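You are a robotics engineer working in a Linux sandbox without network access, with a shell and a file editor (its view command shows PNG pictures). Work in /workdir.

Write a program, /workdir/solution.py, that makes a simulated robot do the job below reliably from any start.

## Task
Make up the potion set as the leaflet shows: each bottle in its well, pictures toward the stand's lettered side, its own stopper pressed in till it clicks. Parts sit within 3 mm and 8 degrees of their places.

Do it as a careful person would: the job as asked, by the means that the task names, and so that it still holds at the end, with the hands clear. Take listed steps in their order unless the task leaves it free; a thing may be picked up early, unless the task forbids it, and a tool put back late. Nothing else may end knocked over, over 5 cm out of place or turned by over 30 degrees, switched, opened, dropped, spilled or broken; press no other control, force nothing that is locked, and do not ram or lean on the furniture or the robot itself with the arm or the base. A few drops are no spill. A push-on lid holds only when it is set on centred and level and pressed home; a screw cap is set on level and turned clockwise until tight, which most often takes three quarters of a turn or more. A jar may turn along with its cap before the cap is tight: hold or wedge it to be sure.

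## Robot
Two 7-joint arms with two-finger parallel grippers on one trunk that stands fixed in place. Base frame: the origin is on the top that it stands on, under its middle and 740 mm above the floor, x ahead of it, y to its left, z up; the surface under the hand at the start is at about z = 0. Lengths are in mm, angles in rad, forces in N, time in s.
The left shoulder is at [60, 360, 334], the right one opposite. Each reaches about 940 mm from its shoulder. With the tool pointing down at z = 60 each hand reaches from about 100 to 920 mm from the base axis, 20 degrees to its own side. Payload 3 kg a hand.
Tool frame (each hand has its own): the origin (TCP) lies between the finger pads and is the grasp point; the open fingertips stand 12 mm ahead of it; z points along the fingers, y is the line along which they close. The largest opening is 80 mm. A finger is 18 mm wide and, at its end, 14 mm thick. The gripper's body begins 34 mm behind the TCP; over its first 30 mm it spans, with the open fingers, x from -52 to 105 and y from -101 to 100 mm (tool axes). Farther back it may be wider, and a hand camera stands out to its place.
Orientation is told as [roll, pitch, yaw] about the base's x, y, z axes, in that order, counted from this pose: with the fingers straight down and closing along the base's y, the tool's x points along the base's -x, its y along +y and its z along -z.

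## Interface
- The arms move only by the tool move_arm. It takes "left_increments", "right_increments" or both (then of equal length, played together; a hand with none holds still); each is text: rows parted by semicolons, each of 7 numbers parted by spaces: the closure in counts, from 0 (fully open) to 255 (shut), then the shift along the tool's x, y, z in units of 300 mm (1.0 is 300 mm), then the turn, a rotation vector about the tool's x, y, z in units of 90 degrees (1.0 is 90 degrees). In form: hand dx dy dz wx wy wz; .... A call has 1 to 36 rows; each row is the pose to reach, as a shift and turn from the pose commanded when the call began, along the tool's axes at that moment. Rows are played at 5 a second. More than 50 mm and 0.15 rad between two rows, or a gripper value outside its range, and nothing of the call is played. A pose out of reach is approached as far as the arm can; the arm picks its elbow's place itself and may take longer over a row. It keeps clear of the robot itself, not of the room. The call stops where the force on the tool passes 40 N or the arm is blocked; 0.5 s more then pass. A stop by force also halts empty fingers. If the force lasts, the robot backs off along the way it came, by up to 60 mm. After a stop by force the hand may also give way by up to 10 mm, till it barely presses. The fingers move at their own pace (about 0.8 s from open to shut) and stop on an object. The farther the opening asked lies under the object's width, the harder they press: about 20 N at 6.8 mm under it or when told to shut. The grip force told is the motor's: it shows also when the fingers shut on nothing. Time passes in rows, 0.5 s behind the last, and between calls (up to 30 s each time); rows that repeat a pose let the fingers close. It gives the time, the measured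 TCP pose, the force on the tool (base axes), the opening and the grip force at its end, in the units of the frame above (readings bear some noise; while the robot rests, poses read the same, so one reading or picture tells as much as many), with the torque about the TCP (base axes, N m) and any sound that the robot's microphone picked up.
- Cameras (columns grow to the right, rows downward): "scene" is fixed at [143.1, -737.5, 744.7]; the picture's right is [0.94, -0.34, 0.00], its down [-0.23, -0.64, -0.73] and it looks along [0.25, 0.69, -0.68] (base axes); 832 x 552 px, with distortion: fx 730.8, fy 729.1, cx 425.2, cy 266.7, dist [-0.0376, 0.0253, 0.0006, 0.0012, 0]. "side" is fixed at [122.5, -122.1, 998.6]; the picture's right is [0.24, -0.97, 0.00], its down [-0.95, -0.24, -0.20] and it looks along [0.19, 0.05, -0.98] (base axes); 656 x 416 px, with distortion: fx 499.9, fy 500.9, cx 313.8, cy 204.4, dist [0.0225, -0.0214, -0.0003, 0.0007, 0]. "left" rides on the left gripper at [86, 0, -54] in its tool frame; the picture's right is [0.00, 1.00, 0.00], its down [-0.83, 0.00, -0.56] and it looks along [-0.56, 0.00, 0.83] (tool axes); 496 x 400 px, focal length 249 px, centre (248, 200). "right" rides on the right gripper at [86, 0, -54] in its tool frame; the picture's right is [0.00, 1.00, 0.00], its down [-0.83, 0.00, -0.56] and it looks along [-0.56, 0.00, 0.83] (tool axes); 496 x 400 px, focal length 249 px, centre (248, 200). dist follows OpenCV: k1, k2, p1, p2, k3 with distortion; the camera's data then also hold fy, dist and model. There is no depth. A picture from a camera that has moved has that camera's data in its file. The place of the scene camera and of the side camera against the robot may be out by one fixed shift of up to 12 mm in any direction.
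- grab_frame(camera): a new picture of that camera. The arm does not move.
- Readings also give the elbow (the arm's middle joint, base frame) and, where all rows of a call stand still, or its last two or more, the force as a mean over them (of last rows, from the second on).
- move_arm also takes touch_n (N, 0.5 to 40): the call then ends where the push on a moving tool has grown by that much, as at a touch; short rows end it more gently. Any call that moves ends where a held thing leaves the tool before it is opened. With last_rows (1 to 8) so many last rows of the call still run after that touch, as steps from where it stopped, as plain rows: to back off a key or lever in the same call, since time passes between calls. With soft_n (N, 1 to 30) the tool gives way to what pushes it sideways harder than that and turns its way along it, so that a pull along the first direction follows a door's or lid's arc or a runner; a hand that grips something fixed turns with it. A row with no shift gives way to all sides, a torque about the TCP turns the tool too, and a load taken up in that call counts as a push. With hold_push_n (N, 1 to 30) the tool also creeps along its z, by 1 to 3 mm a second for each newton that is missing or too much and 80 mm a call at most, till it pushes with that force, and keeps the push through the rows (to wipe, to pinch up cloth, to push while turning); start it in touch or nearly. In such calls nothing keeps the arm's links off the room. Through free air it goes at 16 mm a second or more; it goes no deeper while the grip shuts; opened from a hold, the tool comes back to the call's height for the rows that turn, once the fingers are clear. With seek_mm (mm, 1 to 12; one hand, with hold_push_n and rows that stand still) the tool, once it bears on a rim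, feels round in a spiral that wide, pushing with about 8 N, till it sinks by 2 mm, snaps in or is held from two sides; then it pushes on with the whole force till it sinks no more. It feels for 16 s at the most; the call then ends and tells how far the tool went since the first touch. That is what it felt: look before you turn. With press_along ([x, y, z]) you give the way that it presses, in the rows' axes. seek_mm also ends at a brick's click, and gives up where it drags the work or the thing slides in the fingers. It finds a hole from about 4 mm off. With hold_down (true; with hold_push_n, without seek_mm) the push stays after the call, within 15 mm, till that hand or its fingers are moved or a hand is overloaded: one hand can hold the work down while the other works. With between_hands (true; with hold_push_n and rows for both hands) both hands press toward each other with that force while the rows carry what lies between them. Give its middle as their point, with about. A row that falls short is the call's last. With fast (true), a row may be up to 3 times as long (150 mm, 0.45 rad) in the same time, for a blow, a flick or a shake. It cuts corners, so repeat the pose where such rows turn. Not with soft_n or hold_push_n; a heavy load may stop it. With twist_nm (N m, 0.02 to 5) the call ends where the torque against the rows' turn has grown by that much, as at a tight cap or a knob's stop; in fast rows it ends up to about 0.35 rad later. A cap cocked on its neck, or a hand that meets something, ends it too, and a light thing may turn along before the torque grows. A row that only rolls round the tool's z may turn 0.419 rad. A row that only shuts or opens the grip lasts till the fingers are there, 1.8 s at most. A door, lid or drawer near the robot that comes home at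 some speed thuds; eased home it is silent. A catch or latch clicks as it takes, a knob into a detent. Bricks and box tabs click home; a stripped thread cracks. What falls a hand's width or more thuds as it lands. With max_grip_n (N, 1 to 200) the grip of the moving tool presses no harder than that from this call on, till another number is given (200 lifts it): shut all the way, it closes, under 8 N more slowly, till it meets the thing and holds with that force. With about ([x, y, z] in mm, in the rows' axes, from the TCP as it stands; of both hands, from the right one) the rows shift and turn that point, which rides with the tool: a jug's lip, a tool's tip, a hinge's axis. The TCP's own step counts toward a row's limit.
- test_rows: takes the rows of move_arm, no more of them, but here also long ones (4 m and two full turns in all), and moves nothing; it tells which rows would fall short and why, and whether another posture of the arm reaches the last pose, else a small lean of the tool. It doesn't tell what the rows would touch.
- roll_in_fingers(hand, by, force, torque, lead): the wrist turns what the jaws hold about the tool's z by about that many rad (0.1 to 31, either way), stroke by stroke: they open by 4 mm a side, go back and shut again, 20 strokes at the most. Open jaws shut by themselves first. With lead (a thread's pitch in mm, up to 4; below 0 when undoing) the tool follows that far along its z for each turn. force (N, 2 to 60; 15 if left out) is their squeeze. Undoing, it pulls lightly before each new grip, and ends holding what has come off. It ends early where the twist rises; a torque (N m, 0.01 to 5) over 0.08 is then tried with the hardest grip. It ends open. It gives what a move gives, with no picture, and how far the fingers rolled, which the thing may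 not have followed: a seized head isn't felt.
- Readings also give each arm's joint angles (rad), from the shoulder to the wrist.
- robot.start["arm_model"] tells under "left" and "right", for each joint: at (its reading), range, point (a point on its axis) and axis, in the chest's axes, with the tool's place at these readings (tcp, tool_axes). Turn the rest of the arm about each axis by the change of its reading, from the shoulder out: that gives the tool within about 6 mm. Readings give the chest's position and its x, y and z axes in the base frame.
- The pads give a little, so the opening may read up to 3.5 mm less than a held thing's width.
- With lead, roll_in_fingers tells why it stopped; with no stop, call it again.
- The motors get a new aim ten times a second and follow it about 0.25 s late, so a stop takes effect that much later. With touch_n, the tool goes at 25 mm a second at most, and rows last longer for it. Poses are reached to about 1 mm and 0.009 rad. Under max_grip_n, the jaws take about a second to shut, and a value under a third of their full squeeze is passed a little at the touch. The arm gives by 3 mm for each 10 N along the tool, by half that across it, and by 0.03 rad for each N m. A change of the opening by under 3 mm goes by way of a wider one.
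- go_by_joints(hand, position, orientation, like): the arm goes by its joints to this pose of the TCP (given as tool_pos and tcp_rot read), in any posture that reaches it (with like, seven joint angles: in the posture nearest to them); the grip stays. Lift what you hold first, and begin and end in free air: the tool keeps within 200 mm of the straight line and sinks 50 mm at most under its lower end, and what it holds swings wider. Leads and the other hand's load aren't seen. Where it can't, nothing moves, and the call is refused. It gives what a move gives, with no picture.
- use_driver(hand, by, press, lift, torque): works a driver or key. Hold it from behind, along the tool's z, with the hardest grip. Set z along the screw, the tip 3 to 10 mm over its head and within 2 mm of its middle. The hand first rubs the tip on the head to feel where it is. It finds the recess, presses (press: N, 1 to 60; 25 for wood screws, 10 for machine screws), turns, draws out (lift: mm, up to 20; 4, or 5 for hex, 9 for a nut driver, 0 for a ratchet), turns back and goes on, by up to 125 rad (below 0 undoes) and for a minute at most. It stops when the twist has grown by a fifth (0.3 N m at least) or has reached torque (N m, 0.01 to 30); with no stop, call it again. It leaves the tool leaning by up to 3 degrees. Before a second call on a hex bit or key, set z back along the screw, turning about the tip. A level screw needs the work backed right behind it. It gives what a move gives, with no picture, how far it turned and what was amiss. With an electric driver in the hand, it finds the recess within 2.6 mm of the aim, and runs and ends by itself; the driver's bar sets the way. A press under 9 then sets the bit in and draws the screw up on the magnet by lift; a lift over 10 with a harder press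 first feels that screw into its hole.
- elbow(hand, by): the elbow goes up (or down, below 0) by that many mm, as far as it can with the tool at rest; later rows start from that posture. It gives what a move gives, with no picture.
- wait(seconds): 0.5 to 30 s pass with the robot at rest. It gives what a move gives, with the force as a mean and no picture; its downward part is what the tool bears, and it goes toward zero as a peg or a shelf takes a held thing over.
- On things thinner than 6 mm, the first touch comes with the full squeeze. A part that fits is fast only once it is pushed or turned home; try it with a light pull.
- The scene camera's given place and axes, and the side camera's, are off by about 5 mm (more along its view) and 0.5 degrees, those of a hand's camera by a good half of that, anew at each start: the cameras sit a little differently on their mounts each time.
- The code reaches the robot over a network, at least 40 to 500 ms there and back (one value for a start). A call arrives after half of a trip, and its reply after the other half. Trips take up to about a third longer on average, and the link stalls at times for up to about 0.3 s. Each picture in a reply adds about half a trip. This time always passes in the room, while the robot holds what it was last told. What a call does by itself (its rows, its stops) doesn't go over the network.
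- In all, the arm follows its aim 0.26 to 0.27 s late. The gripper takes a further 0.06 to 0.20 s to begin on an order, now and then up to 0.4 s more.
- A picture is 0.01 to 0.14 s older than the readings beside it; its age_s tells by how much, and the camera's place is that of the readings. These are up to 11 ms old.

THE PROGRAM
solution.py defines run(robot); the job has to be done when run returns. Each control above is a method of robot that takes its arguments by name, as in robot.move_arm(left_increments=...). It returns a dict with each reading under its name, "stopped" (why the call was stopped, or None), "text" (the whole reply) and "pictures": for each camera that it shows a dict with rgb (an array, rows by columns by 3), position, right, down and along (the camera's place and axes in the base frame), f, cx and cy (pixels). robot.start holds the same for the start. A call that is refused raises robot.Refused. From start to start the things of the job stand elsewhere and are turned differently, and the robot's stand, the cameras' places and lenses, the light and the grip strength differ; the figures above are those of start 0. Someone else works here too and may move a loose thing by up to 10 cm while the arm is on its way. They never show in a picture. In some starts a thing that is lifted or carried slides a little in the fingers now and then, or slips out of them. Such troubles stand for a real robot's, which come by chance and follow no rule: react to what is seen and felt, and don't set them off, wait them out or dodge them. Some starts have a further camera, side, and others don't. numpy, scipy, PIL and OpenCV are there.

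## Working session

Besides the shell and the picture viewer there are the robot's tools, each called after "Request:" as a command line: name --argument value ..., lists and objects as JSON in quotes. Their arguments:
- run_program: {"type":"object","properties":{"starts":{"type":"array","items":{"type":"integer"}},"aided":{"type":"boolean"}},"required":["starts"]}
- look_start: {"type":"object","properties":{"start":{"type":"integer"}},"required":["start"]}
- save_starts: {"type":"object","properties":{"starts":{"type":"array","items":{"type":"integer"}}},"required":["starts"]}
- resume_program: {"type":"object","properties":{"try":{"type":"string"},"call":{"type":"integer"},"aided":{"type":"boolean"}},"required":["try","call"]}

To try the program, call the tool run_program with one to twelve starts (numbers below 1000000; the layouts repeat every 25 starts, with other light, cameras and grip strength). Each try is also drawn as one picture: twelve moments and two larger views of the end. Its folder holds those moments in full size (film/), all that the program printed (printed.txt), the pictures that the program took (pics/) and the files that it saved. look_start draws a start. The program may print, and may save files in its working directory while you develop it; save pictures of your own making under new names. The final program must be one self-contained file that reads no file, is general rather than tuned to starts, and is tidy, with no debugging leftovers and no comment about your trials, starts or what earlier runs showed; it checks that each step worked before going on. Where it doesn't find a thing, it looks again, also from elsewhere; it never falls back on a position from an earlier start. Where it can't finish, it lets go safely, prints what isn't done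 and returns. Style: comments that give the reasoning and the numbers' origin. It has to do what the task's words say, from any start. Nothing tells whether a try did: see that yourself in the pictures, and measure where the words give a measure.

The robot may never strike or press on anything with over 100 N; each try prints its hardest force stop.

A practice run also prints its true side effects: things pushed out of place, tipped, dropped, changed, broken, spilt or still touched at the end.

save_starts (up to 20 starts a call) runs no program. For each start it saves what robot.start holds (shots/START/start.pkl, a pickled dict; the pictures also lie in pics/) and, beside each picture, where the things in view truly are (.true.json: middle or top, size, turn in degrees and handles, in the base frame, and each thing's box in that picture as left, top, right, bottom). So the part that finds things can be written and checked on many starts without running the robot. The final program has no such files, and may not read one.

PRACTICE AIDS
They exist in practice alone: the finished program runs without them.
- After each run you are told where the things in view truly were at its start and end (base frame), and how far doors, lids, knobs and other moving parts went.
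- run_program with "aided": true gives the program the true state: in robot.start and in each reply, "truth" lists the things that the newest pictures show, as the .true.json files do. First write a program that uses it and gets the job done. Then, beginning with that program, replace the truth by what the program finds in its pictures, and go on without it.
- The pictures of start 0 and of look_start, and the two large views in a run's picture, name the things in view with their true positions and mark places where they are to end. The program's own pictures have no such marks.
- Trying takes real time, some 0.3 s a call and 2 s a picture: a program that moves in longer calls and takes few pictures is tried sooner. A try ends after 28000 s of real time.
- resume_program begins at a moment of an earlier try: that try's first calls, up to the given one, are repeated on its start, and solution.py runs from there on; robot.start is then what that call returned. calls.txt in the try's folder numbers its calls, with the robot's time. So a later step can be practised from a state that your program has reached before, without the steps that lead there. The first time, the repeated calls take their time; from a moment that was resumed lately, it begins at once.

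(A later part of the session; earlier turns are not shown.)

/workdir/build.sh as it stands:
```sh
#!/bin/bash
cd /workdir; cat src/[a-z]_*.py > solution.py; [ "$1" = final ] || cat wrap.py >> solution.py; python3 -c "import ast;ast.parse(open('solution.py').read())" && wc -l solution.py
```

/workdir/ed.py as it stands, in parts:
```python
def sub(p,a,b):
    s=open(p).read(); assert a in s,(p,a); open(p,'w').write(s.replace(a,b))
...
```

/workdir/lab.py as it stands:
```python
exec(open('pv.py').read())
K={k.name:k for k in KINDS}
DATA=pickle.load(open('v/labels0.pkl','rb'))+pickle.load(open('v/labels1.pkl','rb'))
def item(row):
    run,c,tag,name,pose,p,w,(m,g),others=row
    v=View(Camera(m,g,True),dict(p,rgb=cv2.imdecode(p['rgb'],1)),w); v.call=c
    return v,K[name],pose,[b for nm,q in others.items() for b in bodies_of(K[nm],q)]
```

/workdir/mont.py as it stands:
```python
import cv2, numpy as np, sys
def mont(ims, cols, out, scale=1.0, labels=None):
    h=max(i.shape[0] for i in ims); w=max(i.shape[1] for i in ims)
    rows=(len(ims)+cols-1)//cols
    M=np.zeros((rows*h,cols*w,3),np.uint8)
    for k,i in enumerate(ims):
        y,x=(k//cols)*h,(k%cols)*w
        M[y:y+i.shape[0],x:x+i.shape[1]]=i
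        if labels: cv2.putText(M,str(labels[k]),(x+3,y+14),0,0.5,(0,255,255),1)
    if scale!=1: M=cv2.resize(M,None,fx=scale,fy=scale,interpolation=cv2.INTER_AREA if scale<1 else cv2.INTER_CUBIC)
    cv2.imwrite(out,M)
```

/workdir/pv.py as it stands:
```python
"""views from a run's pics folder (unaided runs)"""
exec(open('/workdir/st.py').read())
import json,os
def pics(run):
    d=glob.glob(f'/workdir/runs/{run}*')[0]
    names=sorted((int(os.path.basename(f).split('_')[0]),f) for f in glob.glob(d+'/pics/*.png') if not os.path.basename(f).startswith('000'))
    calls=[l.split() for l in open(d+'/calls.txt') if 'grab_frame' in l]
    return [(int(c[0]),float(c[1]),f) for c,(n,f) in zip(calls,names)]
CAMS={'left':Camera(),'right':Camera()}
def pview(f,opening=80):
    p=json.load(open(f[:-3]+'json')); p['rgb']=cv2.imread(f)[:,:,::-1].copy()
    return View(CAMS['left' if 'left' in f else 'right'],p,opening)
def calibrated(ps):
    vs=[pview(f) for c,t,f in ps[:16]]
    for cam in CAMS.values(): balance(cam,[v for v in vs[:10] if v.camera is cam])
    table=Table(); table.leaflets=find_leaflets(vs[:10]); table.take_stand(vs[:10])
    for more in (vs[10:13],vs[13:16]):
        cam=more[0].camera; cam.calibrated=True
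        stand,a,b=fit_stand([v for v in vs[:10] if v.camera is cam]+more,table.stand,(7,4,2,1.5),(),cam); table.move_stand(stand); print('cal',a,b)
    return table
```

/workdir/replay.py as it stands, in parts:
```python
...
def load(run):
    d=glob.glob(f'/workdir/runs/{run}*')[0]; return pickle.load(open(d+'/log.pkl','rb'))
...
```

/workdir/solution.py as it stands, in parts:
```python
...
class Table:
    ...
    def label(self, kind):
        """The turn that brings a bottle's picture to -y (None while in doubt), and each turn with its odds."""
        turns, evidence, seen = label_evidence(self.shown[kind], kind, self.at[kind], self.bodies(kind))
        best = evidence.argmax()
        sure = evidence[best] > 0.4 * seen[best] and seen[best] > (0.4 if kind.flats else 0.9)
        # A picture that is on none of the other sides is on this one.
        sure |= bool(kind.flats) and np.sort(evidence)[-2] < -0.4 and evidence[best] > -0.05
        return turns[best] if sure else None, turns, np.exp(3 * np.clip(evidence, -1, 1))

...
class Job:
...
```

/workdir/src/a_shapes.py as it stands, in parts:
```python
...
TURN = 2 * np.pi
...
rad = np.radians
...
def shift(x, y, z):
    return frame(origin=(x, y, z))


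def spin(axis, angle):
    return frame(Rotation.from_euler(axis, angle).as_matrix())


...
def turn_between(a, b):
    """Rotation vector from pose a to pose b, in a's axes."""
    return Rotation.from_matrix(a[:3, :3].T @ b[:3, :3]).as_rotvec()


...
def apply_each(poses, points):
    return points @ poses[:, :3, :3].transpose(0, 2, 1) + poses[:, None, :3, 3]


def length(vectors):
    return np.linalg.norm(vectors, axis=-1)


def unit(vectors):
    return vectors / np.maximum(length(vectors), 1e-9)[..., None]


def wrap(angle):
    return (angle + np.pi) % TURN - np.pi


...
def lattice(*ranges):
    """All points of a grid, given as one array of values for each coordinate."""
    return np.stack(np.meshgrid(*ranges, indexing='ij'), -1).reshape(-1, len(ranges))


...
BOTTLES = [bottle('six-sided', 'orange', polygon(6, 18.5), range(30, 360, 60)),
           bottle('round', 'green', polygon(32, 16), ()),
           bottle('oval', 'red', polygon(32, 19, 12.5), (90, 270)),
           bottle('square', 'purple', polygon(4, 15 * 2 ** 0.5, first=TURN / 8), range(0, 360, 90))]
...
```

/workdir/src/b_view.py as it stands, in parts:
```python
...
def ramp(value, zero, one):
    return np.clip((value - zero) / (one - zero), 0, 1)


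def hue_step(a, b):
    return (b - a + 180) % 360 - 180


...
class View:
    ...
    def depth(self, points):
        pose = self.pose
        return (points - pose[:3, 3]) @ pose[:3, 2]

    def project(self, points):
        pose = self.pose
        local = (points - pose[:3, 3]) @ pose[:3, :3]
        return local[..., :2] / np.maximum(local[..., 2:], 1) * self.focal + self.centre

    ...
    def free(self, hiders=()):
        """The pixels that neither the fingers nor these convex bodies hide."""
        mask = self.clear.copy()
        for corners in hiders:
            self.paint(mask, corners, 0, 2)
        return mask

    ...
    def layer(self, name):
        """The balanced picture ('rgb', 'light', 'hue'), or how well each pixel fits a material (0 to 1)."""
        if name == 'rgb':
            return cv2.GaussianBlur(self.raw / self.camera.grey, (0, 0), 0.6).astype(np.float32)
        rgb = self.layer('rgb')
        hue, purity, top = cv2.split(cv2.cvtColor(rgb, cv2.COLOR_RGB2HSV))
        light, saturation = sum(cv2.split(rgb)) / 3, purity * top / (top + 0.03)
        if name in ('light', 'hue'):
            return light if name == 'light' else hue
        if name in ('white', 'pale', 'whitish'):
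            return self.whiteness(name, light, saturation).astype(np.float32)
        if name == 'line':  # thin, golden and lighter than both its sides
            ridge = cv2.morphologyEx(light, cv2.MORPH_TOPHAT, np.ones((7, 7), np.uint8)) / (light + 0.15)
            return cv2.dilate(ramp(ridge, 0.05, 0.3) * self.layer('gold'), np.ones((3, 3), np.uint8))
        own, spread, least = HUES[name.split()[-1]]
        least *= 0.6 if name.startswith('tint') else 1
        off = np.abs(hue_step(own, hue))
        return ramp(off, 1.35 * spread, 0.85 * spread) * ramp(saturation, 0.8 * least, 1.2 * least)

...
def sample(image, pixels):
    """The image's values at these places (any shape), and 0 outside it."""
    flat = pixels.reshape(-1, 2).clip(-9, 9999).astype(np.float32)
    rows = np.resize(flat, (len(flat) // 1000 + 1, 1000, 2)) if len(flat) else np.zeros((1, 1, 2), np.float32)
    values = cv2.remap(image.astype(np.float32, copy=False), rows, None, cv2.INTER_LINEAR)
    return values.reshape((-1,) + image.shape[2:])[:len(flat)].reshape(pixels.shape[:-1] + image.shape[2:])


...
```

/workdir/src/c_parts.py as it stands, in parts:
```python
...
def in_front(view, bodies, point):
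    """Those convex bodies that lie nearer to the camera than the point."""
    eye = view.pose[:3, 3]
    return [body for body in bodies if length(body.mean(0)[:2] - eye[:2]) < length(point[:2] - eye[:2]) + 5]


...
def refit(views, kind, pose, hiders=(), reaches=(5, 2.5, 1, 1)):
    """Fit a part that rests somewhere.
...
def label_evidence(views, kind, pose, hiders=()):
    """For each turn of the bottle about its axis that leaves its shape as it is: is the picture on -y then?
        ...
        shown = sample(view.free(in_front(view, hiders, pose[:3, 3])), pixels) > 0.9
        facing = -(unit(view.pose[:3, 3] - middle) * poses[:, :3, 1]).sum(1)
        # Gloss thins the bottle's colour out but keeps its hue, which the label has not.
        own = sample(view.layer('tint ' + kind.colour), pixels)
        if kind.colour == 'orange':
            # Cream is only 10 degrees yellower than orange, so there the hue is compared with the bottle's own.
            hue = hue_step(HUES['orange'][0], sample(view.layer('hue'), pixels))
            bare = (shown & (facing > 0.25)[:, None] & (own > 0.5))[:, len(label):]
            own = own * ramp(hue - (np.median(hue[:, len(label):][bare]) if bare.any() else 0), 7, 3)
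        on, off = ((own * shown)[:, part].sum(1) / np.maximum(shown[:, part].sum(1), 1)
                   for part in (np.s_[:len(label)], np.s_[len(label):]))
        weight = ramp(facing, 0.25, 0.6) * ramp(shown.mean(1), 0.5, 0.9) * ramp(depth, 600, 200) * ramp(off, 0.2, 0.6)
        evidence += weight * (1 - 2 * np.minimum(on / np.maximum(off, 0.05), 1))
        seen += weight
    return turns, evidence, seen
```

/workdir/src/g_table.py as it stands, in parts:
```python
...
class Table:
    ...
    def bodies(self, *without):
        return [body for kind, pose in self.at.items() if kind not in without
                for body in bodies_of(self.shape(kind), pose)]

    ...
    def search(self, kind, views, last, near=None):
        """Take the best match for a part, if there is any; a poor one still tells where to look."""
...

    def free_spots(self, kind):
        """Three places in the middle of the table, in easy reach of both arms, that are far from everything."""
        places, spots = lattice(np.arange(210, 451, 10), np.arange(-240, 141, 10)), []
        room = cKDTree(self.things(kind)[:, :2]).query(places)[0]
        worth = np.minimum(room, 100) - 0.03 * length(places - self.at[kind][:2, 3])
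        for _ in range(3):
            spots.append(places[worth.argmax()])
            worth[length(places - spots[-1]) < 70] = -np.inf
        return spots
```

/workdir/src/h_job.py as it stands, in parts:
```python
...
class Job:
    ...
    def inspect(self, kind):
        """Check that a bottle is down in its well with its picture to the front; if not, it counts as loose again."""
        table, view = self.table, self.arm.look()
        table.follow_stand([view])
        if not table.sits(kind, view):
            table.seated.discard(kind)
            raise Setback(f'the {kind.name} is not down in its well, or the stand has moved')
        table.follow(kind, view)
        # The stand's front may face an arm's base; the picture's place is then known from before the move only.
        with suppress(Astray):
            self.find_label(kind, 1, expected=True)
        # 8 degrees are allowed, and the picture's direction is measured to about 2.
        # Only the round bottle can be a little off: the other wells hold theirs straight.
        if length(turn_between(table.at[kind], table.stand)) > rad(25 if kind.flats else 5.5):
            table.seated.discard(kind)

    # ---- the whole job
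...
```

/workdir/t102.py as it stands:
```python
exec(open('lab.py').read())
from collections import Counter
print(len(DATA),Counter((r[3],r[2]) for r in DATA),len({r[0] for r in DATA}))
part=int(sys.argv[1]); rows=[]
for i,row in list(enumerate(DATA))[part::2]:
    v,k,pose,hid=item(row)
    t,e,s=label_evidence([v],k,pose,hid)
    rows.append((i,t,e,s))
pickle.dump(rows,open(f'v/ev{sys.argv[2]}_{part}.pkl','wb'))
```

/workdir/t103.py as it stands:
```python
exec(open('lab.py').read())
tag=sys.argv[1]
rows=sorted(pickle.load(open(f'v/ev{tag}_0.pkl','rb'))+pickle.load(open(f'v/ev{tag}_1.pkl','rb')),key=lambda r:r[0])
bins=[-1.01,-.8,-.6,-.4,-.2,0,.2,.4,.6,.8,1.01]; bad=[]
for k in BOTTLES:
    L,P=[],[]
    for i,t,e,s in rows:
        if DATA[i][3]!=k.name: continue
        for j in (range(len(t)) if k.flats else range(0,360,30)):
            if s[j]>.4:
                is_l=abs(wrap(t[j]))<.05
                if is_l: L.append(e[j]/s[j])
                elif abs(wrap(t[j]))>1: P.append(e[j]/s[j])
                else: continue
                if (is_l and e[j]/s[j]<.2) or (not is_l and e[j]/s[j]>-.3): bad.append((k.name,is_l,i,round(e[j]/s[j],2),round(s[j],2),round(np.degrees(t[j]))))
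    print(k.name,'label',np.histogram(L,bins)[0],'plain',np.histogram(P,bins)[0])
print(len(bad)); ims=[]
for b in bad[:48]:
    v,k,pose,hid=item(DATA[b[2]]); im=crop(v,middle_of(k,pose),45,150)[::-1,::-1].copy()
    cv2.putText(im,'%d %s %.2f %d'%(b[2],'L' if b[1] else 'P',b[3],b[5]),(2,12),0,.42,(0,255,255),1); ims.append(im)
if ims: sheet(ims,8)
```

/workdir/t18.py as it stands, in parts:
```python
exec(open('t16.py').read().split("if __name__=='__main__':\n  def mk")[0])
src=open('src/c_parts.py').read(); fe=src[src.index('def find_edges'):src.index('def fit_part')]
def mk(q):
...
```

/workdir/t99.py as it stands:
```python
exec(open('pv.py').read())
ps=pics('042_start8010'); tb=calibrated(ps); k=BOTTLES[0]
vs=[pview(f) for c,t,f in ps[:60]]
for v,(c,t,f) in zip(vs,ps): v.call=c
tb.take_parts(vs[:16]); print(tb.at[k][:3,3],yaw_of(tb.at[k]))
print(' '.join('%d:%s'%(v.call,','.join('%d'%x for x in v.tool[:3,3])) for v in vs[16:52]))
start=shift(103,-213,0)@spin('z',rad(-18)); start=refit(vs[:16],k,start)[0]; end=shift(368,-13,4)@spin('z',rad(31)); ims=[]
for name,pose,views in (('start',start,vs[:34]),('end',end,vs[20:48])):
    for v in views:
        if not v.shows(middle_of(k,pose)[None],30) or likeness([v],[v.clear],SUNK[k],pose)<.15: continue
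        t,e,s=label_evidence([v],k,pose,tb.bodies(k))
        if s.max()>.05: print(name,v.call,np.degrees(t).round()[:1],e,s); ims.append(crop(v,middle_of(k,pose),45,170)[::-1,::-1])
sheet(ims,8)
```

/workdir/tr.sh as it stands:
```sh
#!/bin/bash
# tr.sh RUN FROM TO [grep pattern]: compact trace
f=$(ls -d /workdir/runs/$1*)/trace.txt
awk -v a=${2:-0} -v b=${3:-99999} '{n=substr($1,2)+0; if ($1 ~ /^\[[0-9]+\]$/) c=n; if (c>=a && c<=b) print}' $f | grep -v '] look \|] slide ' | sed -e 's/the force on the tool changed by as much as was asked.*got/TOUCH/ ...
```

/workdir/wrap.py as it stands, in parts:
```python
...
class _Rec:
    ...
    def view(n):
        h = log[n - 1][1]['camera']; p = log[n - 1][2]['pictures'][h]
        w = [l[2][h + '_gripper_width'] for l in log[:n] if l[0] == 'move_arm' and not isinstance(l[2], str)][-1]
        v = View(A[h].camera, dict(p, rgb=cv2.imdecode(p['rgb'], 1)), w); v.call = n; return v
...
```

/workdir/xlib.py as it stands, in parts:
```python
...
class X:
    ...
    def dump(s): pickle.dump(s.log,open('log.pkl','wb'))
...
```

View /workdir/v/a.png

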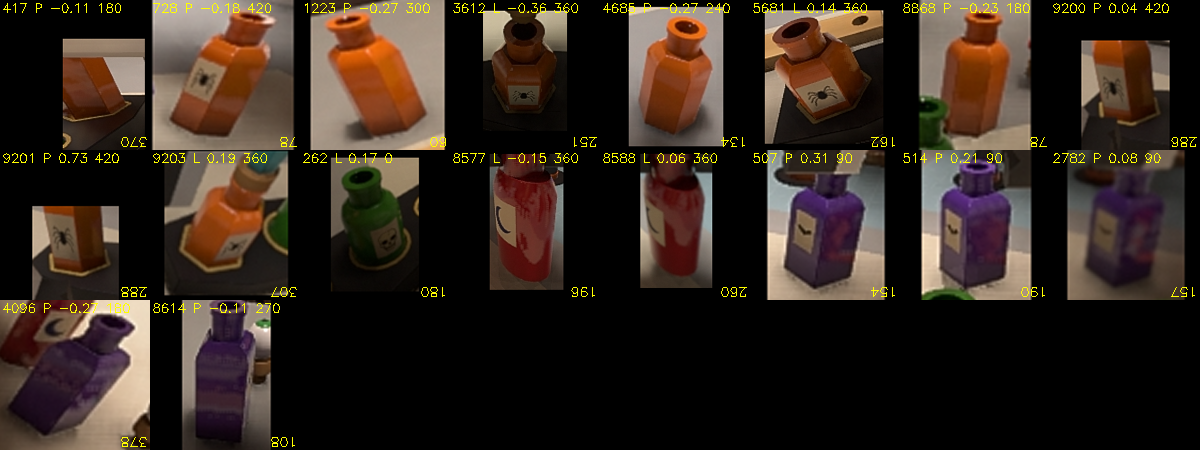

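```bash
cd /workdir; cat > t104.py <<'E'
exec(open('lab.py').read())
k=BOTTLES[0]
turns=np.array(k.flats)+TURN/4
label=lattice(np.linspace(2,15,7)-8.5,np.linspace(24,41.5,6)); around=lattice(np.linspace(-6,6,5),[12,17,47])
x,z=np.vstack([label,around]).T; patch=np.c_[x,np.full(len(x),-16.02),z]; n=len(label); out=[]
def one(i,v,pose,hid):
    poses=np.array([pose@spin('z',t) for t in turns]); pts=apply_each(poses,patch); mid=pts[:,:n].mean(1); depth=v.depth(mid)
    if depth.min()<30: return
    px=v.project(pts); shown=sample(v.free(in_front(v,hid,pose[:3,3])),px)>.9
    facing=-(unit(v.pose[:3,3]-mid)*poses[:,:3,1]).sum(1)
    out.append(dict(i=i,shown=shown,facing=facing,depth=depth,own=sample(v.layer('tint orange'),px),hue=hue_step(22,sample(v.layer('hue'),px)),rgb=sample(v.layer('rgb'),px)))
for i,row in enumerate(DATA):
    if row[3]==k.name:
        v,_,pose,hid=item(row); one(i,v,pose,hid)
ps=pics('042_start8010'); tb=calibrated(ps); v=pview([f for c,t,f in ps if c==115][0])
one(-1,v,refit([v],k,shift(103,-213,0)@spin('z',rad(-18)))[0],[])
pickle.dump(out,open('v/orange.pkl','wb'))
E
python3 t104.py; cat > t105.py <<'E'
exec(open('dev.py').read())
D=pickle.load(open('v/orange.pkl','rb')); n=42; k=BOTTLES[0]; turns=np.array(k.flats)+TURN/4; isl=np.abs(wrap(turns))<.05
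H={True:[],False:[]}
for d in D:
    rgb=d['rgb']; top=rgb.max(-1); sat=(top-rgb.min(-1))/(top+.03); hue=d['hue']
    bare=(d['shown']&(d['facing']>.25)[:,None]&(d['own']>.5))[:,n:]
    if not bare.any(): continue
    dh=hue-np.median(hue[:,n:][bare]); ds=sat-np.median(sat[:,n:][bare])
    for j in range(6):
        if d['facing'][j]>.45 and d['shown'][j].mean()>.8 and d['depth'][j]<400: H[bool(isl[j])].append(np.c_[dh[j,:n],ds[j,:n],sat[j,:n]][d['shown'][j,:n]])
hb=[-180,-3,0,3,5,7,10,15,180]
for l in (True,False):
    a=np.vstack(H[l]); print('label' if l else 'plain',len(a),'rows dhue',hb)
    for col,sb in ((1,[-1,-.4,-.3,-.2,-.15,-.1,-.05,0,.05,1]),(2,[0,.3,.4,.5,.55,.6,.65,.7,.8,1])):
        print(sb); print(np.round(1000*np.histogram2d(a[:,0],a[:,col],[hb,sb])[0]/len(a),1))
E
python3 t105.py
```

```text
cal 901 915
cal 752 754
label 21293 rows dhue [-180, -3, 0, 3, 5, 7, 10, 15, 180]
[-1, -0.4, -0.3, -0.2, -0.15, -0.1, -0.05, 0, 0.05, 1]
[[  1.5   0.    0.    0.    0.    0.    0.    0.    1. ]
 [  2.9   1.5   0.2   0.2   0.3   0.1   0.1   0.    0.7]
 [ 15.5   8.5   2.4   1.3   0.9   0.7   0.3   0.1   0.3]
 [ 22.8  10.6   6.5   1.5   0.9   0.2   0.    0.    0. ]
 [ 32.5  18.    9.3   2.8   0.8   0.2   0.1   0.    0. ]
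 [132.3  32.6  18.6   2.4   0.5   0.1   0.    0.    0. ]
 [368.3  74.8  22.8   1.5   1.4   0.5   0.2   0.    0. ]
 [150.3  42.7   5.5   0.6   0.    0.1   0.    0.    0. ]]
[0, 0.3, 0.4, 0.5, 0.55, 0.6, 0.65, 0.7, 0.8, 1]
[[  1.3   0.1   0.1   0.    0.    0.    0.    0.4   0.7]
 [  0.9   2.6   1.    0.3   0.2   0.1   0.    0.6   0. ]
 [  2.6  12.8  11.3   1.5   0.8   0.6   0.    0.3   0. ]
 [  3.7  22.3  14.1   1.6   0.6   0.2   0.    0.    0. ]
 [  9.8  34.5  17.4   1.    0.3   0.4   0.2   0.    0. ]
 [ 60.7  98.4  24.9   1.6   0.8   0.    0.1   0.    0. ]
 [285.4 166.5  15.7   1.    0.7   0.1   0.    0.    0. ]
 [161.6  35.9   1.5   0.2   0.    0.    0.    0.    0. ]]
plain 90937 rows dhue [-180, -3, 0, 3, 5, 7, 10, 15, 180]
[-1, -0.4, -0.3, -0.2, -0.15, -0.1, -0.05, 0, 0.05, 1]
[[  0.1   3.5  22.7  24.   24.3  16.4  14.3  11.   32.1]
 [  0.    0.6   9.3  18.   34.1  50.8  66.2  62.2 127.8]
 [  0.    0.    0.4   2.1   5.1  10.9  29.3 110.  246.9]
 [  0.    0.    0.1   0.1   0.1   0.3   0.8   2.1  54.6]
 [  0.    0.    0.    0.    0.    0.    0.2   0.3   6.3]
 [  0.    0.    0.    0.    0.    0.1   0.1   0.2   1. ]
 [  0.    0.    0.    0.    0.    0.1   0.    0.    0. ]
 [  1.1   1.4   2.    1.7   1.5   1.7   0.9   0.5   0.3]]
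[0, 0.3, 0.4, 0.5, 0.55, 0.6, 0.65, 0.7, 0.8, 1]
[[  0.    0.2   1.1   4.1  11.1  19.   25.9  49.   37.9]
 [  0.    0.    0.5   4.7  18.7  36.1  50.3  96.8 162. ]
 [  0.    0.    0.4   3.6   8.4  14.8  29.1  89.  259.5]
 [  0.    0.    0.    0.    0.1   0.1   0.3   3.9  53.7]
 [  0.    0.    0.    0.    0.    0.    0.    0.3   6.4]
 [  0.    0.    0.    0.    0.    0.    0.    0.2   1.2]
 [  0.    0.    0.    0.    0.    0.    0.    0.1   0.1]
 [  0.9   0.8   1.9   1.1   1.4   1.2   1.7   1.8   0.3]]
```

```bash
cd /workdir; cp -r src src_bak42; cat ed.py; python3 - <<'E'
exec(open('ed.py').read())
sub('src/b_view.py','''        """The balanced picture ('rgb', 'light', 'hue'), or how well each pixel fits a material (0 to 1)."""''',
'''        """The balanced picture ('rgb', 'light', 'hue', 'saturation'), or each pixel's fit to a material (0 to 1)."""''')
sub('src/b_view.py','''        if name in ('light', 'hue'):
            return light if name == 'light' else hue
''','''        channels = {'light': light, 'hue': hue, 'saturation': saturation}
        if name in channels:
            return channels[name]
''')
sub('src/c_parts.py','''            own = own * ramp(hue - (np.median(hue[:, len(label):][bare]) if bare.any() else 0), 7, 3)
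''','''            own = own * ramp(hue - (np.median(hue[:, len(label):][bare]) if bare.any() else 0), 4, 0)
        # A mirrored neighbour or a deep shade can shift the hue too, but cream's saturation stays under 0.5.
        own = np.maximum(own, ramp(sample(view.layer('saturation'), pixels), 0.5, 0.65))
''')
E
time (python3 t102.py 0 new & python3 t102.py 1 new >/dev/null; wait); python3 t103.py new
```

```text
def sub(p,a,b):
    s=open(p).read(); assert a in s,(p,a); open(p,'w').write(s.replace(a,b))
def between(p,a,b,new):
    s=open(p).read(); i=s.index(a); j=s.index(b,i) if b else len(s); open(p,'w').write(s[:i]+new+s[j:])
A,B,C,D,E,F,G,H,W=['/workdir/src/'+n+'.py' for n in 'a_shapes b_view c_parts d_room e_arm f_plan g_table h_job'.split()]+['/workdir/wrap.py']
11746 Counter({('six-sided bottle', 'end'): 2021, ('round bottle', 'end'): 1884, ('square bottle', 'start'): 1670, ('oval bottle', 'end'): 1550, ('oval bottle', 'start'): 1485, ('round bottle', 'start'): 1205, ('square bottle', 'end'): 973, ('six-sided bottle', 'start'): 958}) 72
six-sided bottle label [  0   0   0   0   1   0   4  10  41 523] plain [2594    6    3    4    3    5    0    0    0    0]
round bottle label [  0   1   1   0   0   0   3  38 117 478] plain [3999    9    5    2    0    0    0    0    0    0]
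oval bottle label [  0   0   0   0   1   1   0   4   5 674] plain [343   1   0   0   0   0   0   0   0   0]
square bottle label [  0   0   0   0   0   0   0   1   3 546] plain [1040   10    4    1    3    0    1    0    0    0]
20
real	1m21.585s
user	2m38.596s
sys	0m1.408s
```

View /workdir/v/a.png

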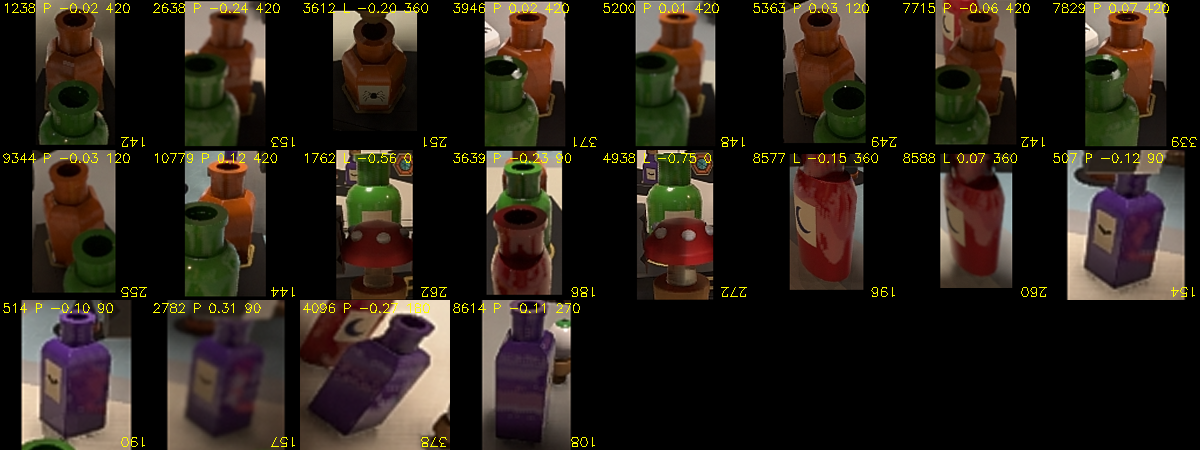

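```bash
cd /workdir; cat > t106.py <<'E'
exec(open('lab.py').read())
for tag in ('old','new'):
    rows=sorted(pickle.load(open(f'v/ev{tag}_0.pkl','rb'))+pickle.load(open(f'v/ev{tag}_1.pkl','rb')),key=lambda r:r[0])
    for when in ('start','end'):
        err=[]
        for i,t,e,s in rows:
            if DATA[i][3]=='round bottle' and DATA[i][2]==when:
                b=e.argmax()
                if e[b]>.4*s[b] and s[b]>.9: err.append(np.degrees(wrap(t[b])))
        err=np.array(err); print(tag,when,len(err),err.mean().round(2),err.std().round(2),np.percentile(np.abs(err),[50,90,99,100]))
E
python3 t106.py; python3 t99.py | grep -E "115|145"
```

```text
old start 60 -0.42 1.54 [1.   2.   4.64 7.  ]
old end 187 -0.12 1.38 [0.   2.   3.56 9.  ]
new start 60 -0.42 1.61 [1.   2.   4.64 7.  ]
new end 219 -0.26 1.55 [1.   2.   4.82 9.  ]
86:461,-129,79 88:460,-130,71 90:459,-129,41 92:459,-129,25 95:459,-130,44 99:450,90,56 107:448,88,182 111:503,50,178 115:73,-182,143 119:105,-213,102 121:104,-213,90 123:102,-211,58 125:104,-212,44 128:105,-212,63 132:367,-14,105 134:367,-12,72 136:366,-13,69 141:367,-14,101 145:318,-56,148 149:89,-92,149 159:91,-93,149 170:104,-85,140 176:94,-47,99 178:95,-45,91 180:94,-46,58 182:94,-46,45 185:95,-47,64 189:368,-75,104 191:369,-70,73 193:370,-73,70 198:369,-72,104 202:318,-112,147 212:287,96,101 214:285,93,92 216:284,93,58 218:285,94,44
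start 115 [120.] [ 0.   -0.04 -1.   -0.18  0.    0.  ] [0.   0.07 1.   0.18 0.   0.  ]
end 145 [120.] [ 0.   -0.02 -1.   -0.05  0.    0.  ] [0.   0.02 1.   0.05 0.   0.  ]
```

```bash
cd /workdir; python3 - <<'E'
exec(open('ed.py').read())
sub(G,'''    def free_spots(self, kind):''','''    def bare_front(self, kind):
        """Whether the pictures clearly show the bottle's -y side, and no picture on it."""
        turns, evidence, seen = label_evidence(self.shown[kind], kind, self.at[kind], self.bodies(kind))
        front = np.abs(wrap(turns)).argmin()
        return seen[front] > 0.4 and evidence[front] < -0.6 * seen[front]

    def free_spots(self, kind):''')
sub(H,'''        if length(turn_between(table.at[kind], table.stand)) > rad(25 if kind.flats else 5.5):
            table.seated.discard(kind)
''','''        askew = length(turn_between(table.at[kind], table.stand)) > rad(25 if kind.flats else 5.5)
        if askew or table.bare_front(kind):
            table.seated.discard(kind)
''')
E
python3 - <<'E'
import glob,re
from collections import Counter
c=Counter()
for f in sorted(glob.glob('/workdir/runs/03[0-5]*/trace.txt')+glob.glob('/workdir/runs/04*/trace.txt')):
    last=None; on=False
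    for l in open(f):
        if '>> inspect' in l: on=True; last=None
        elif on and 'label_evidence' in l: last=l
        elif on and re.search(r'\] inspect ',l):
            on=False
            m=re.search(r'label_evidence (\S+) bottle best (\S+) ev (\S+) seen (\S+)',last); ev,seen=float(m[3]),float(m[4])
            ok=ev>.4*seen and seen>(.9 if m[1]=='round' else .4); c[m[1],ok]+=1
            if not ok: print(f[14:28],last[:170].strip())
print(c)
E
```

```text
030_start1004/ [186] label_evidence oval bottle best 360 ev 0.39 seen 0.39 (array([0.  , 0.39]), array([0.  , 0.39]))
030_start1005/ [216] label_evidence square bottle best 360 ev 0.36 seen 0.36 (array([-0.74,  0.  ,  0.  ,  0.36]), array([0.74, 0.  , 0.  , 0.36]))
030_start1006/ [296] label_evidence oval bottle best 360 ev 0.00 seen 0.00 (array([-0.88,  0.  ]), array([0.88, 0.  ]))
030_start1006/ [326] label_evidence square bottle best 360 ev 0.34 seen 0.34 (array([ 0.  ,  0.  , -0.1 ,  0.34]), array([0.  , 0.  , 0.1 , 0.34]))
030_start1007/ [118] label_evidence six-sided bottle best 360 ev 0.10 seen 0.33 (array([-0.7 , -0.72,  0.  , -0.09,  0.1 ,  0.  ]), array([0.7 , 0.72, 0.  , 0.09, 0.33, 0.  ]))
030_start1007/ [188] label_evidence oval bottle best 360 ev 0.36 seen 0.36 (array([-0.02,  0.36]), array([0.02, 0.36]))
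030_start1007/ [222] label_evidence square bottle best 360 ev 0.35 seen 0.35 (array([-0.5 ,  0.  ,  0.  ,  0.35]), array([0.5 , 0.  , 0.  , 0.35]))
030_start1008/ [274] label_evidence square bottle best 90 ev 0.00 seen 0.00 (array([0., 0., 0., 0.]), array([0., 0., 0., 0.]))
030_start1011/ [228] label_evidence square bottle best 360 ev 0.23 seen 0.23 (array([0.  , 0.  , 0.  , 0.23]), array([0.  , 0.  , 0.  , 0.23]))
030_start1012/ [218] label_evidence square bottle best 360 ev 0.33 seen 0.33 (array([-0.33,  0.  ,  0.  ,  0.33]), array([0.33, 0.  , 0.  , 0.33]))
030_start1019/ [222] label_evidence square bottle best 360 ev 0.33 seen 0.33 (array([0.  , 0.  , 0.  , 0.33]), array([0.  , 0.  , 0.  , 0.33]))
031_start2001/ [268] label_evidence six-sided bottle best 360 ev 0.06 seen 0.09 (array([-0.02,  0.  ,  0.  ,  0.  ,  0.06, -1.  ]), array([0.02, 0.  , 0.  , 0.  , 0.09, 1.  ]))
031_start2001/ [346] label_evidence round bottle best 359 ev 0.16 seen 0.17
031_start2001/ [410] label_evidence square bottle best 180 ev 0.00 seen 0.00 (array([-0.22,  0.  ,  0.  ,  0.  ]), array([0.22, 0.  , 0.  , 0.  ]))
031_start2003/ [220] label_evidence square bottle best 360 ev 0.40 seen 0.40 (array([ 0.  ,  0.  , -0.14,  0.4 ]), array([0.  , 0.  , 0.14, 0.4 ]))
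031_start2016/ [191] label_evidence oval bottle best 360 ev 0.35 seen 0.35 (array([0.  , 0.35]), array([0.  , 0.35]))
031_start2016/ [225] label_evidence square bottle best 360 ev 0.33 seen 0.33 (array([ 0.  ,  0.  , -0.03,  0.33]), array([0.  , 0.  , 0.03, 0.33]))
031_start2018/ [333] label_evidence square bottle best 360 ev 0.40 seen 0.40 (array([ 0. ,  0. , -0. ,  0.4]), array([0. , 0. , 0. , 0.4]))
031_start2021/ [214] label_evidence square bottle best 360 ev 0.33 seen 0.33 (array([ 0.  ,  0.  , -0.04,  0.33]), array([0.  , 0.  , 0.04, 0.33]))
032_start3000/ [184] label_evidence oval bottle best 360 ev 0.37 seen 0.38 (array([0.  , 0.37]), array([0.  , 0.38]))
032_start3000/ [214] label_evidence square bottle best 360 ev 0.25 seen 0.25 (array([ 0.  ,  0.  , -0.05,  0.25]), array([0.  , 0.  , 0.05, 0.25]))
032_start3006/ [172] label_evidence oval bottle best 360 ev 0.00 seen 0.00 (array([-1.,  0.]), array([1., 0.]))
032_start3006/ [202] label_evidence square bottle best 360 ev 0.39 seen 0.39 (array([ 0.  ,  0.  , -0.06,  0.39]), array([0.  , 0.  , 0.06, 0.39]))
032_start3011/ [220] label_evidence square bottle best 360 ev 0.34 seen 0.34 (array([ 0.  ,  0.  , -0.03,  0.34]), array([0.  , 0.  , 0.03, 0.34]))
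032_start3019/ [120] label_evidence six-sided bottle best 360 ev 0.20 seen 0.33 (array([ 0.  , -0.3 , -0.23, -0.03,  0.2 , -0.04]), array([0.  , 0.3 , 0.23, 0.03, 0.33, 0.04]))
032_start3019/ [190] label_evidence oval bottle best 360 ev 0.37 seen 0.38 (array([0.  , 0.37]), array([0.  , 0.38]))
032_start3019/ [226] label_evidence square bottle best 360 ev 0.12 seen 0.12 (array([ 0.  ,  0.  , -0.12,  0.12]), array([0.  , 0.  , 0.12, 0.12]))
033_start4001/ [304] label_evidence six-sided bottle best 360 ev 0.12 seen 0.17 (array([-0.92, -0.88,  0.  ,  0.  ,  0.12, -1.  ]), array([0.92, 0.88, 0.  , 0.  , 0.17, 1.  ]))
033_start4001/ [378] label_evidence round bottle best 1 ev 0.21 seen 0.22
033_start4001/ [408] label_evidence oval bottle best 360 ev 0.32 seen 0.39 (array([0.  , 0.32]), array([0.  , 0.39]))
033_start4001/ [444] label_evidence square bottle best 180 ev 0.00 seen 0.00 (array([-0.22,  0.  ,  0.  ,  0.  ]), array([0.22, 0.  , 0.  , 0.  ]))
033_start4004/ [220] label_evidence square bottle best 360 ev 0.36 seen 0.36 (array([ 0.  ,  0.  , -0.05,  0.36]), array([0.  , 0.  , 0.05, 0.36]))
033_start4005/ [255] label_evidence oval bottle best 360 ev 0.37 seen 0.38 (array([0.  , 0.37]), array([0.  , 0.38]))
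033_start4005/ [295] label_evidence square bottle best 360 ev 0.36 seen 0.36 (array([-1.  ,  0.  ,  0.  ,  0.36]), array([1.  , 0.  , 0.  , 0.36]))
033_start4006/ [172] label_evidence oval bottle best 360 ev 0.00 seen 0.00 (array([-1.,  0.]), array([1., 0.]))
033_start4006/ [202] label_evidence square bottle best 360 ev 0.38 seen 0.38 (array([ 0.  ,  0.  , -0.04,  0.38]), array([0.  , 0.  , 0.04, 0.38]))
033_start4010/ [268] label_evidence oval bottle best 360 ev 0.38 seen 0.38 (array([0.  , 0.38]), array([0.  , 0.38]))
033_start4010/ [304] label_evidence square bottle best 360 ev 0.07 seen 0.07 (array([ 0.  ,  0.  , -0.02,  0.07]), array([0.  , 0.  , 0.02, 0.07]))
033_start4011/ [329] label_evidence square bottle best 360 ev 0.36 seen 0.36 (array([-0.21,  0.  ,  0.  ,  0.36]), array([0.21, 0.  , 0.  , 0.36]))
034_start4013/ [220] label_evidence square bottle best 360 ev 0.20 seen 0.20 (array([0. , 0. , 0. , 0.2]), array([0. , 0. , 0. , 0.2]))
034_start4016/ [188] label_evidence oval bottle best 360 ev 0.38 seen 0.38 (array([0.  , 0.38]), array([0.  , 0.38]))
034_start4016/ [220] label_evidence square bottle best 360 ev 0.35 seen 0.35 (array([0.  , 0.  , 0.  , 0.35]), array([0.  , 0.  , 0.  , 0.35]))
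034_start4021/ [214] label_evidence square bottle best 360 ev 0.36 seen 0.36 (array([ 0.  ,  0.  , -0.01,  0.36]), array([0.  , 0.  , 0.01, 0.36]))
041_start7021/ [386] label_evidence square bottle best 360 ev 0.38 seen 0.38 (array([ 0.  ,  0.  , -0.05,  0.38]), array([0.  , 0.  , 0.05, 0.38]))
Counter({('round', True): 63, ('six-sided', True): 60, ('oval', True): 52, ('square', True): 38, ('square', False): 26, ('oval', False): 12, ('six-sided', False): 4, ('round', False): 2})
```

```bash
cd /workdir; sed -e 's/if s\[j\]>.4:/if .1<s[j]<=.4 and DATA[i][2]=="end":/; s/is_l and e\[j\]\/s\[j\]<.2/is_l and e[j]\/s[j]<-.2/; s/not is_l and e\[j\]\/s\[j\]>-.3/not is_l and e[j]\/s[j]>.3/' t103.py > t107.py; python3 t107.py new
```

```text
six-sided bottle label [  0   0   1   1   1   0   2   4  12 158] plain [645   7   3   6   0   1   1   2   0   0]
round bottle label [ 0  0  0  0  2  2 17 15 34 68] plain [1001   30   15    2    1    0    0    0    0    0]
oval bottle label [ 0  0  0  0  0  3  2  2  3 95] plain [96  0  0  0  0  0  0  0  0  0]
square bottle label [ 0  0  0  0  0  0  1  3  2 70] plain [196   0   0   0   0   0   0   0   0   0]
4
```

View /workdir/v/a.png

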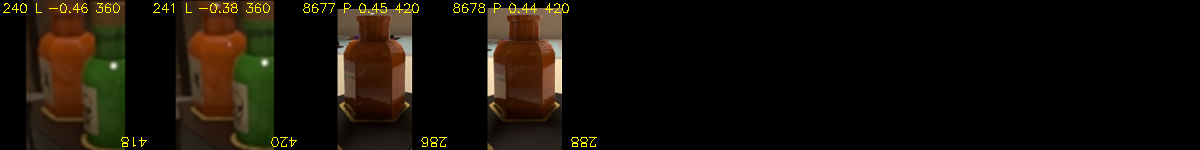

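```bash
cd /workdir; python3 - <<'E'
exec(open('ed.py').read())
sub(G,'seen[front] > 0.4 and','seen[front] > 0.15 and')
sub(G,'''        sure = evidence[best] > 0.4 * seen[best] and seen[best] > (0.4 if kind.flats else 0.9)
''','''        # A side seen at a glancing angle mirrors the table, so it has to show the picture all the more clearly.
        sure = evidence[best] > 0.4 * max(seen[best], 0.9) and (bool(kind.flats) or seen[best] > 0.9)
''')
E
./build.sh; cat >> solution.py <<'E'
_WRONG = set(); _ofl = Job.find_label
def _fl(job, kind, looks, expected=False):
    r = _ofl(job, kind, looks, expected)
    if r and not expected and kind not in _WRONG:
        _WRONG.add(kind); job.table.at[kind] = job.table.at[kind] @ spin('z', {0: rad(120), 1: rad(140), 2: np.pi, 3: np.pi}[BOTTLES.index(kind)])
    return r
Job.find_label = _fl
E
```

```text
2312 solution.py
```

Request:
run_program --starts '[8010,8503]'

```text
start 8010: the program ran to its end; ended at 952 s after 625 calls; force stops 0; side effects: none; picture: runs/043_start8010/film.png
truly, at the start (base frame, mm): potion stand middle [368.0, -98.0, 10.0], turned -89.0 degrees; round potion bottle middle [92.0, -46.0, 35.0], turned -14.0 degrees; square potion bottle middle [214.0, -76.0, 35.0], turned -136.0 degrees; six-sided potion bottle middle [103.0, -213.0, 35.0], turned -18.0 degrees; oval potion bottle middle [287.0, 94.0, 35.0], turned 138.0 degrees; toadstool stopper middle [278.0, -85.0, 20.0], turned -1.0 degrees; pumpkin stopper middle [461.0, -129.0, 21.0], turned -78.0 degrees; crystal stopper middle [197.0, -178.0, 25.0], turned 0.0 degrees; eyeball stopper middle [406.0, -277.0, 20.0], turned 56.0 degrees; leaflet middle [601.0, -245.0, 133.0], turned -91.0 degrees; leaflet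 middle [645.0, 333.0, 133.0], turned -90.0 degrees; ghost shade middle [396.0, 203.0, 48.0], turned -100.0 degrees; witch hat middle [281.0, 218.0, 23.0], turned -90.0 degrees
truly, at the end (base frame, mm): potion stand middle [370.0, -97.0, 10.0], turned -90.0 degrees; round potion bottle middle [370.0, -69.0, 39.0], turned -90.0 degrees; square potion bottle middle [371.0, -180.0, 39.0], turned -90.0 degrees; six-sided potion bottle middle [369.0, -13.0, 39.0], turned -90.0 degrees; oval potion bottle middle [370.0, -125.0, 39.0], turned -89.0 degrees; toadstool stopper middle [370.0, -69.0, 85.0], turned 30.0 degrees; pumpkin stopper middle [371.0, -180.0, 86.0], turned 71.0 degrees; crystal stopper middle [369.0, -13.0, 90.0], turned 1.0 degrees; eyeball stopper middle [370.0, -125.0, 85.0], turned 55.0 degrees
Setback: the square bottle slipped from the fingers.
The potion set is made up.
calls 625 real 772 s ['396400']

start 8503: the program ran to its end; ended at 686 s after 526 calls; force stops 0; side effects: none; picture: runs/043_start8503/film.png
truly, at the start (base frame, mm): potion stand middle [418.0, -168.0, 10.0], turned -3.0 degrees; round potion bottle middle [451.0, 60.0, 35.0], turned -121.0 degrees; square potion bottle middle [322.0, -68.0, 35.0], turned 17.0 degrees; six-sided potion bottle middle [289.0, 29.0, 35.0], turned 14.0 degrees; oval potion bottle middle [485.0, 131.0, 35.0], turned 172.0 degrees; toadstool stopper middle [262.0, -85.0, 20.0], turned -117.0 degrees; pumpkin stopper middle [470.0, -41.0, 21.0], turned 96.0 degrees; crystal stopper middle [322.0, -305.0, 25.0], turned -126.0 degrees; eyeball stopper middle [404.0, -77.0, 20.0], turned -172.0 degrees; leaflet middle [645.0, 383.0, 133.0], turned -90.0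 degrees; ghost shade middle [396.0, 253.0, 48.0], turned -100.0 degrees; leaflet middle [662.0, -115.0, 133.0], turned -87.0 degrees
truly, at the end (base frame, mm): potion stand middle [418.0, -167.0, 10.0], turned -1.0 degrees; round potion bottle middle [390.0, -167.0, 39.0], turned 1.0 degrees; square potion bottle middle [502.0, -168.0, 39.0], turned -1.0 degrees; six-sided potion bottle middle [335.0, -165.0, 39.0], turned -1.0 degrees; oval potion bottle middle [447.0, -167.0, 39.0], turned -1.0 degrees; toadstool stopper middle [390.0, -167.0, 85.0], turned -175.0 degrees; pumpkin stopper middle [502.0, -168.0, 86.0], turned 94.0 degrees; crystal stopper middle [335.0, -165.0, 90.0], turned -115.0 degrees; eyeball stopper middle [447.0, -167.0, 85.0], turned 170.0 degrees
Setback: the oval bottle slid in the fingers.
The potion set is made up.
calls 526 real 588 s ['441480']
```

```bash
cd /workdir; for s in 8010 8503; do W=110 ./tr.sh 043_start$s 0 9999 '\] inspect|SETBACK|== bring.*bottle' | cut -c1-90; done; ./build.sh final; awk 'length>120' solution.py | wc -l; python3 -m pyflakes solution.py 2>&1 | head; cp solution.py final_v4.py; md5sum solution.py
```

```text
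[113] == bring six-sided bottle {'aside': False}
[161] inspect six-sided bottle [365.84 -13.35 4. ] yaw -89.3 tilt 0.0 off 0.2
[169] == bring six-sided bottle {'aside': False}
[197] inspect six-sided bottle [367.86 -12.92 4. ] yaw -88.8 tilt 0.0 off 0.7
[197] == bring round bottle {'aside': False}
[252] == bring round bottle {'aside': False}
[286] inspect round bottle [369.27 -69.51 4. ] yaw -88.7 tilt 0.0 off 1.0
[286] == bring oval bottle {'aside': False}
[316] inspect oval bottle [ 369.85 -126.08 4. ] yaw 90.9 tilt 0.0 off 179.5
[324] == bring oval bottle {'aside': False}
[364] inspect oval bottle [ 367.24 -123.96 4. ] yaw -91.1 tilt 0.0 off 0.2
[364] == bring square bottle {'aside': False}
[380] SETBACK the square bottle slipped from the fingers
[431] == bring square bottle {'aside': False}
[476] == bring square bottle {'aside': False}
[514] inspect square bottle [ 367.85 -179.94 4. ] yaw -90.3 tilt 0.0 off 0.1
[82] == bring six-sided bottle {'aside': False}
[112] inspect six-sided bottle [ 335.09 -163.95 4. ] yaw -3.2 tilt 0.0 off 0.1
[120] == bring six-sided bottle {'aside': False}
[154] inspect six-sided bottle [ 334.17 -165.6 4. ] yaw -3.3 tilt 0.0 off 0.8
[154] == bring round bottle {'aside': False}
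[188] inspect round bottle [ 390.65 -168.38 4. ] yaw -2.9 tilt 0.0 off 0.0
[196] == bring round bottle {'aside': False}
[230] inspect round bottle [ 391.28 -168.47 4. ] yaw 0.2 tilt 0.0 off 3.0
[230] == bring oval bottle {'aside': False}
[264] inspect oval bottle [ 446.68 -170.35 4. ] yaw 177.7 tilt 0.0 off 180.0
[272] == bring oval bottle {'aside': False}
[285] SETBACK the oval bottle slid in the fingers
[294] == bring oval bottle {'aside': False}
[338] inspect oval bottle [ 447.16 -169.34 4. ] yaw -1.6 tilt 0.0 off 0.0
[338] == bring square bottle {'aside': False}
[370] inspect square bottle [ 503.5 -170.69 4. ] yaw -1.8 tilt 0.0 off 0.2
[378] == bring square bottle {'aside': False}
[410] inspect square bottle [ 502.45 -170.98 4. ] yaw -1.9 tilt 0.0 off 0.3
2207 solution.py
0
python3.13: No module named pyflakes
fa7b9b7def26c2eb88278936230b1f1e  solution.py
```

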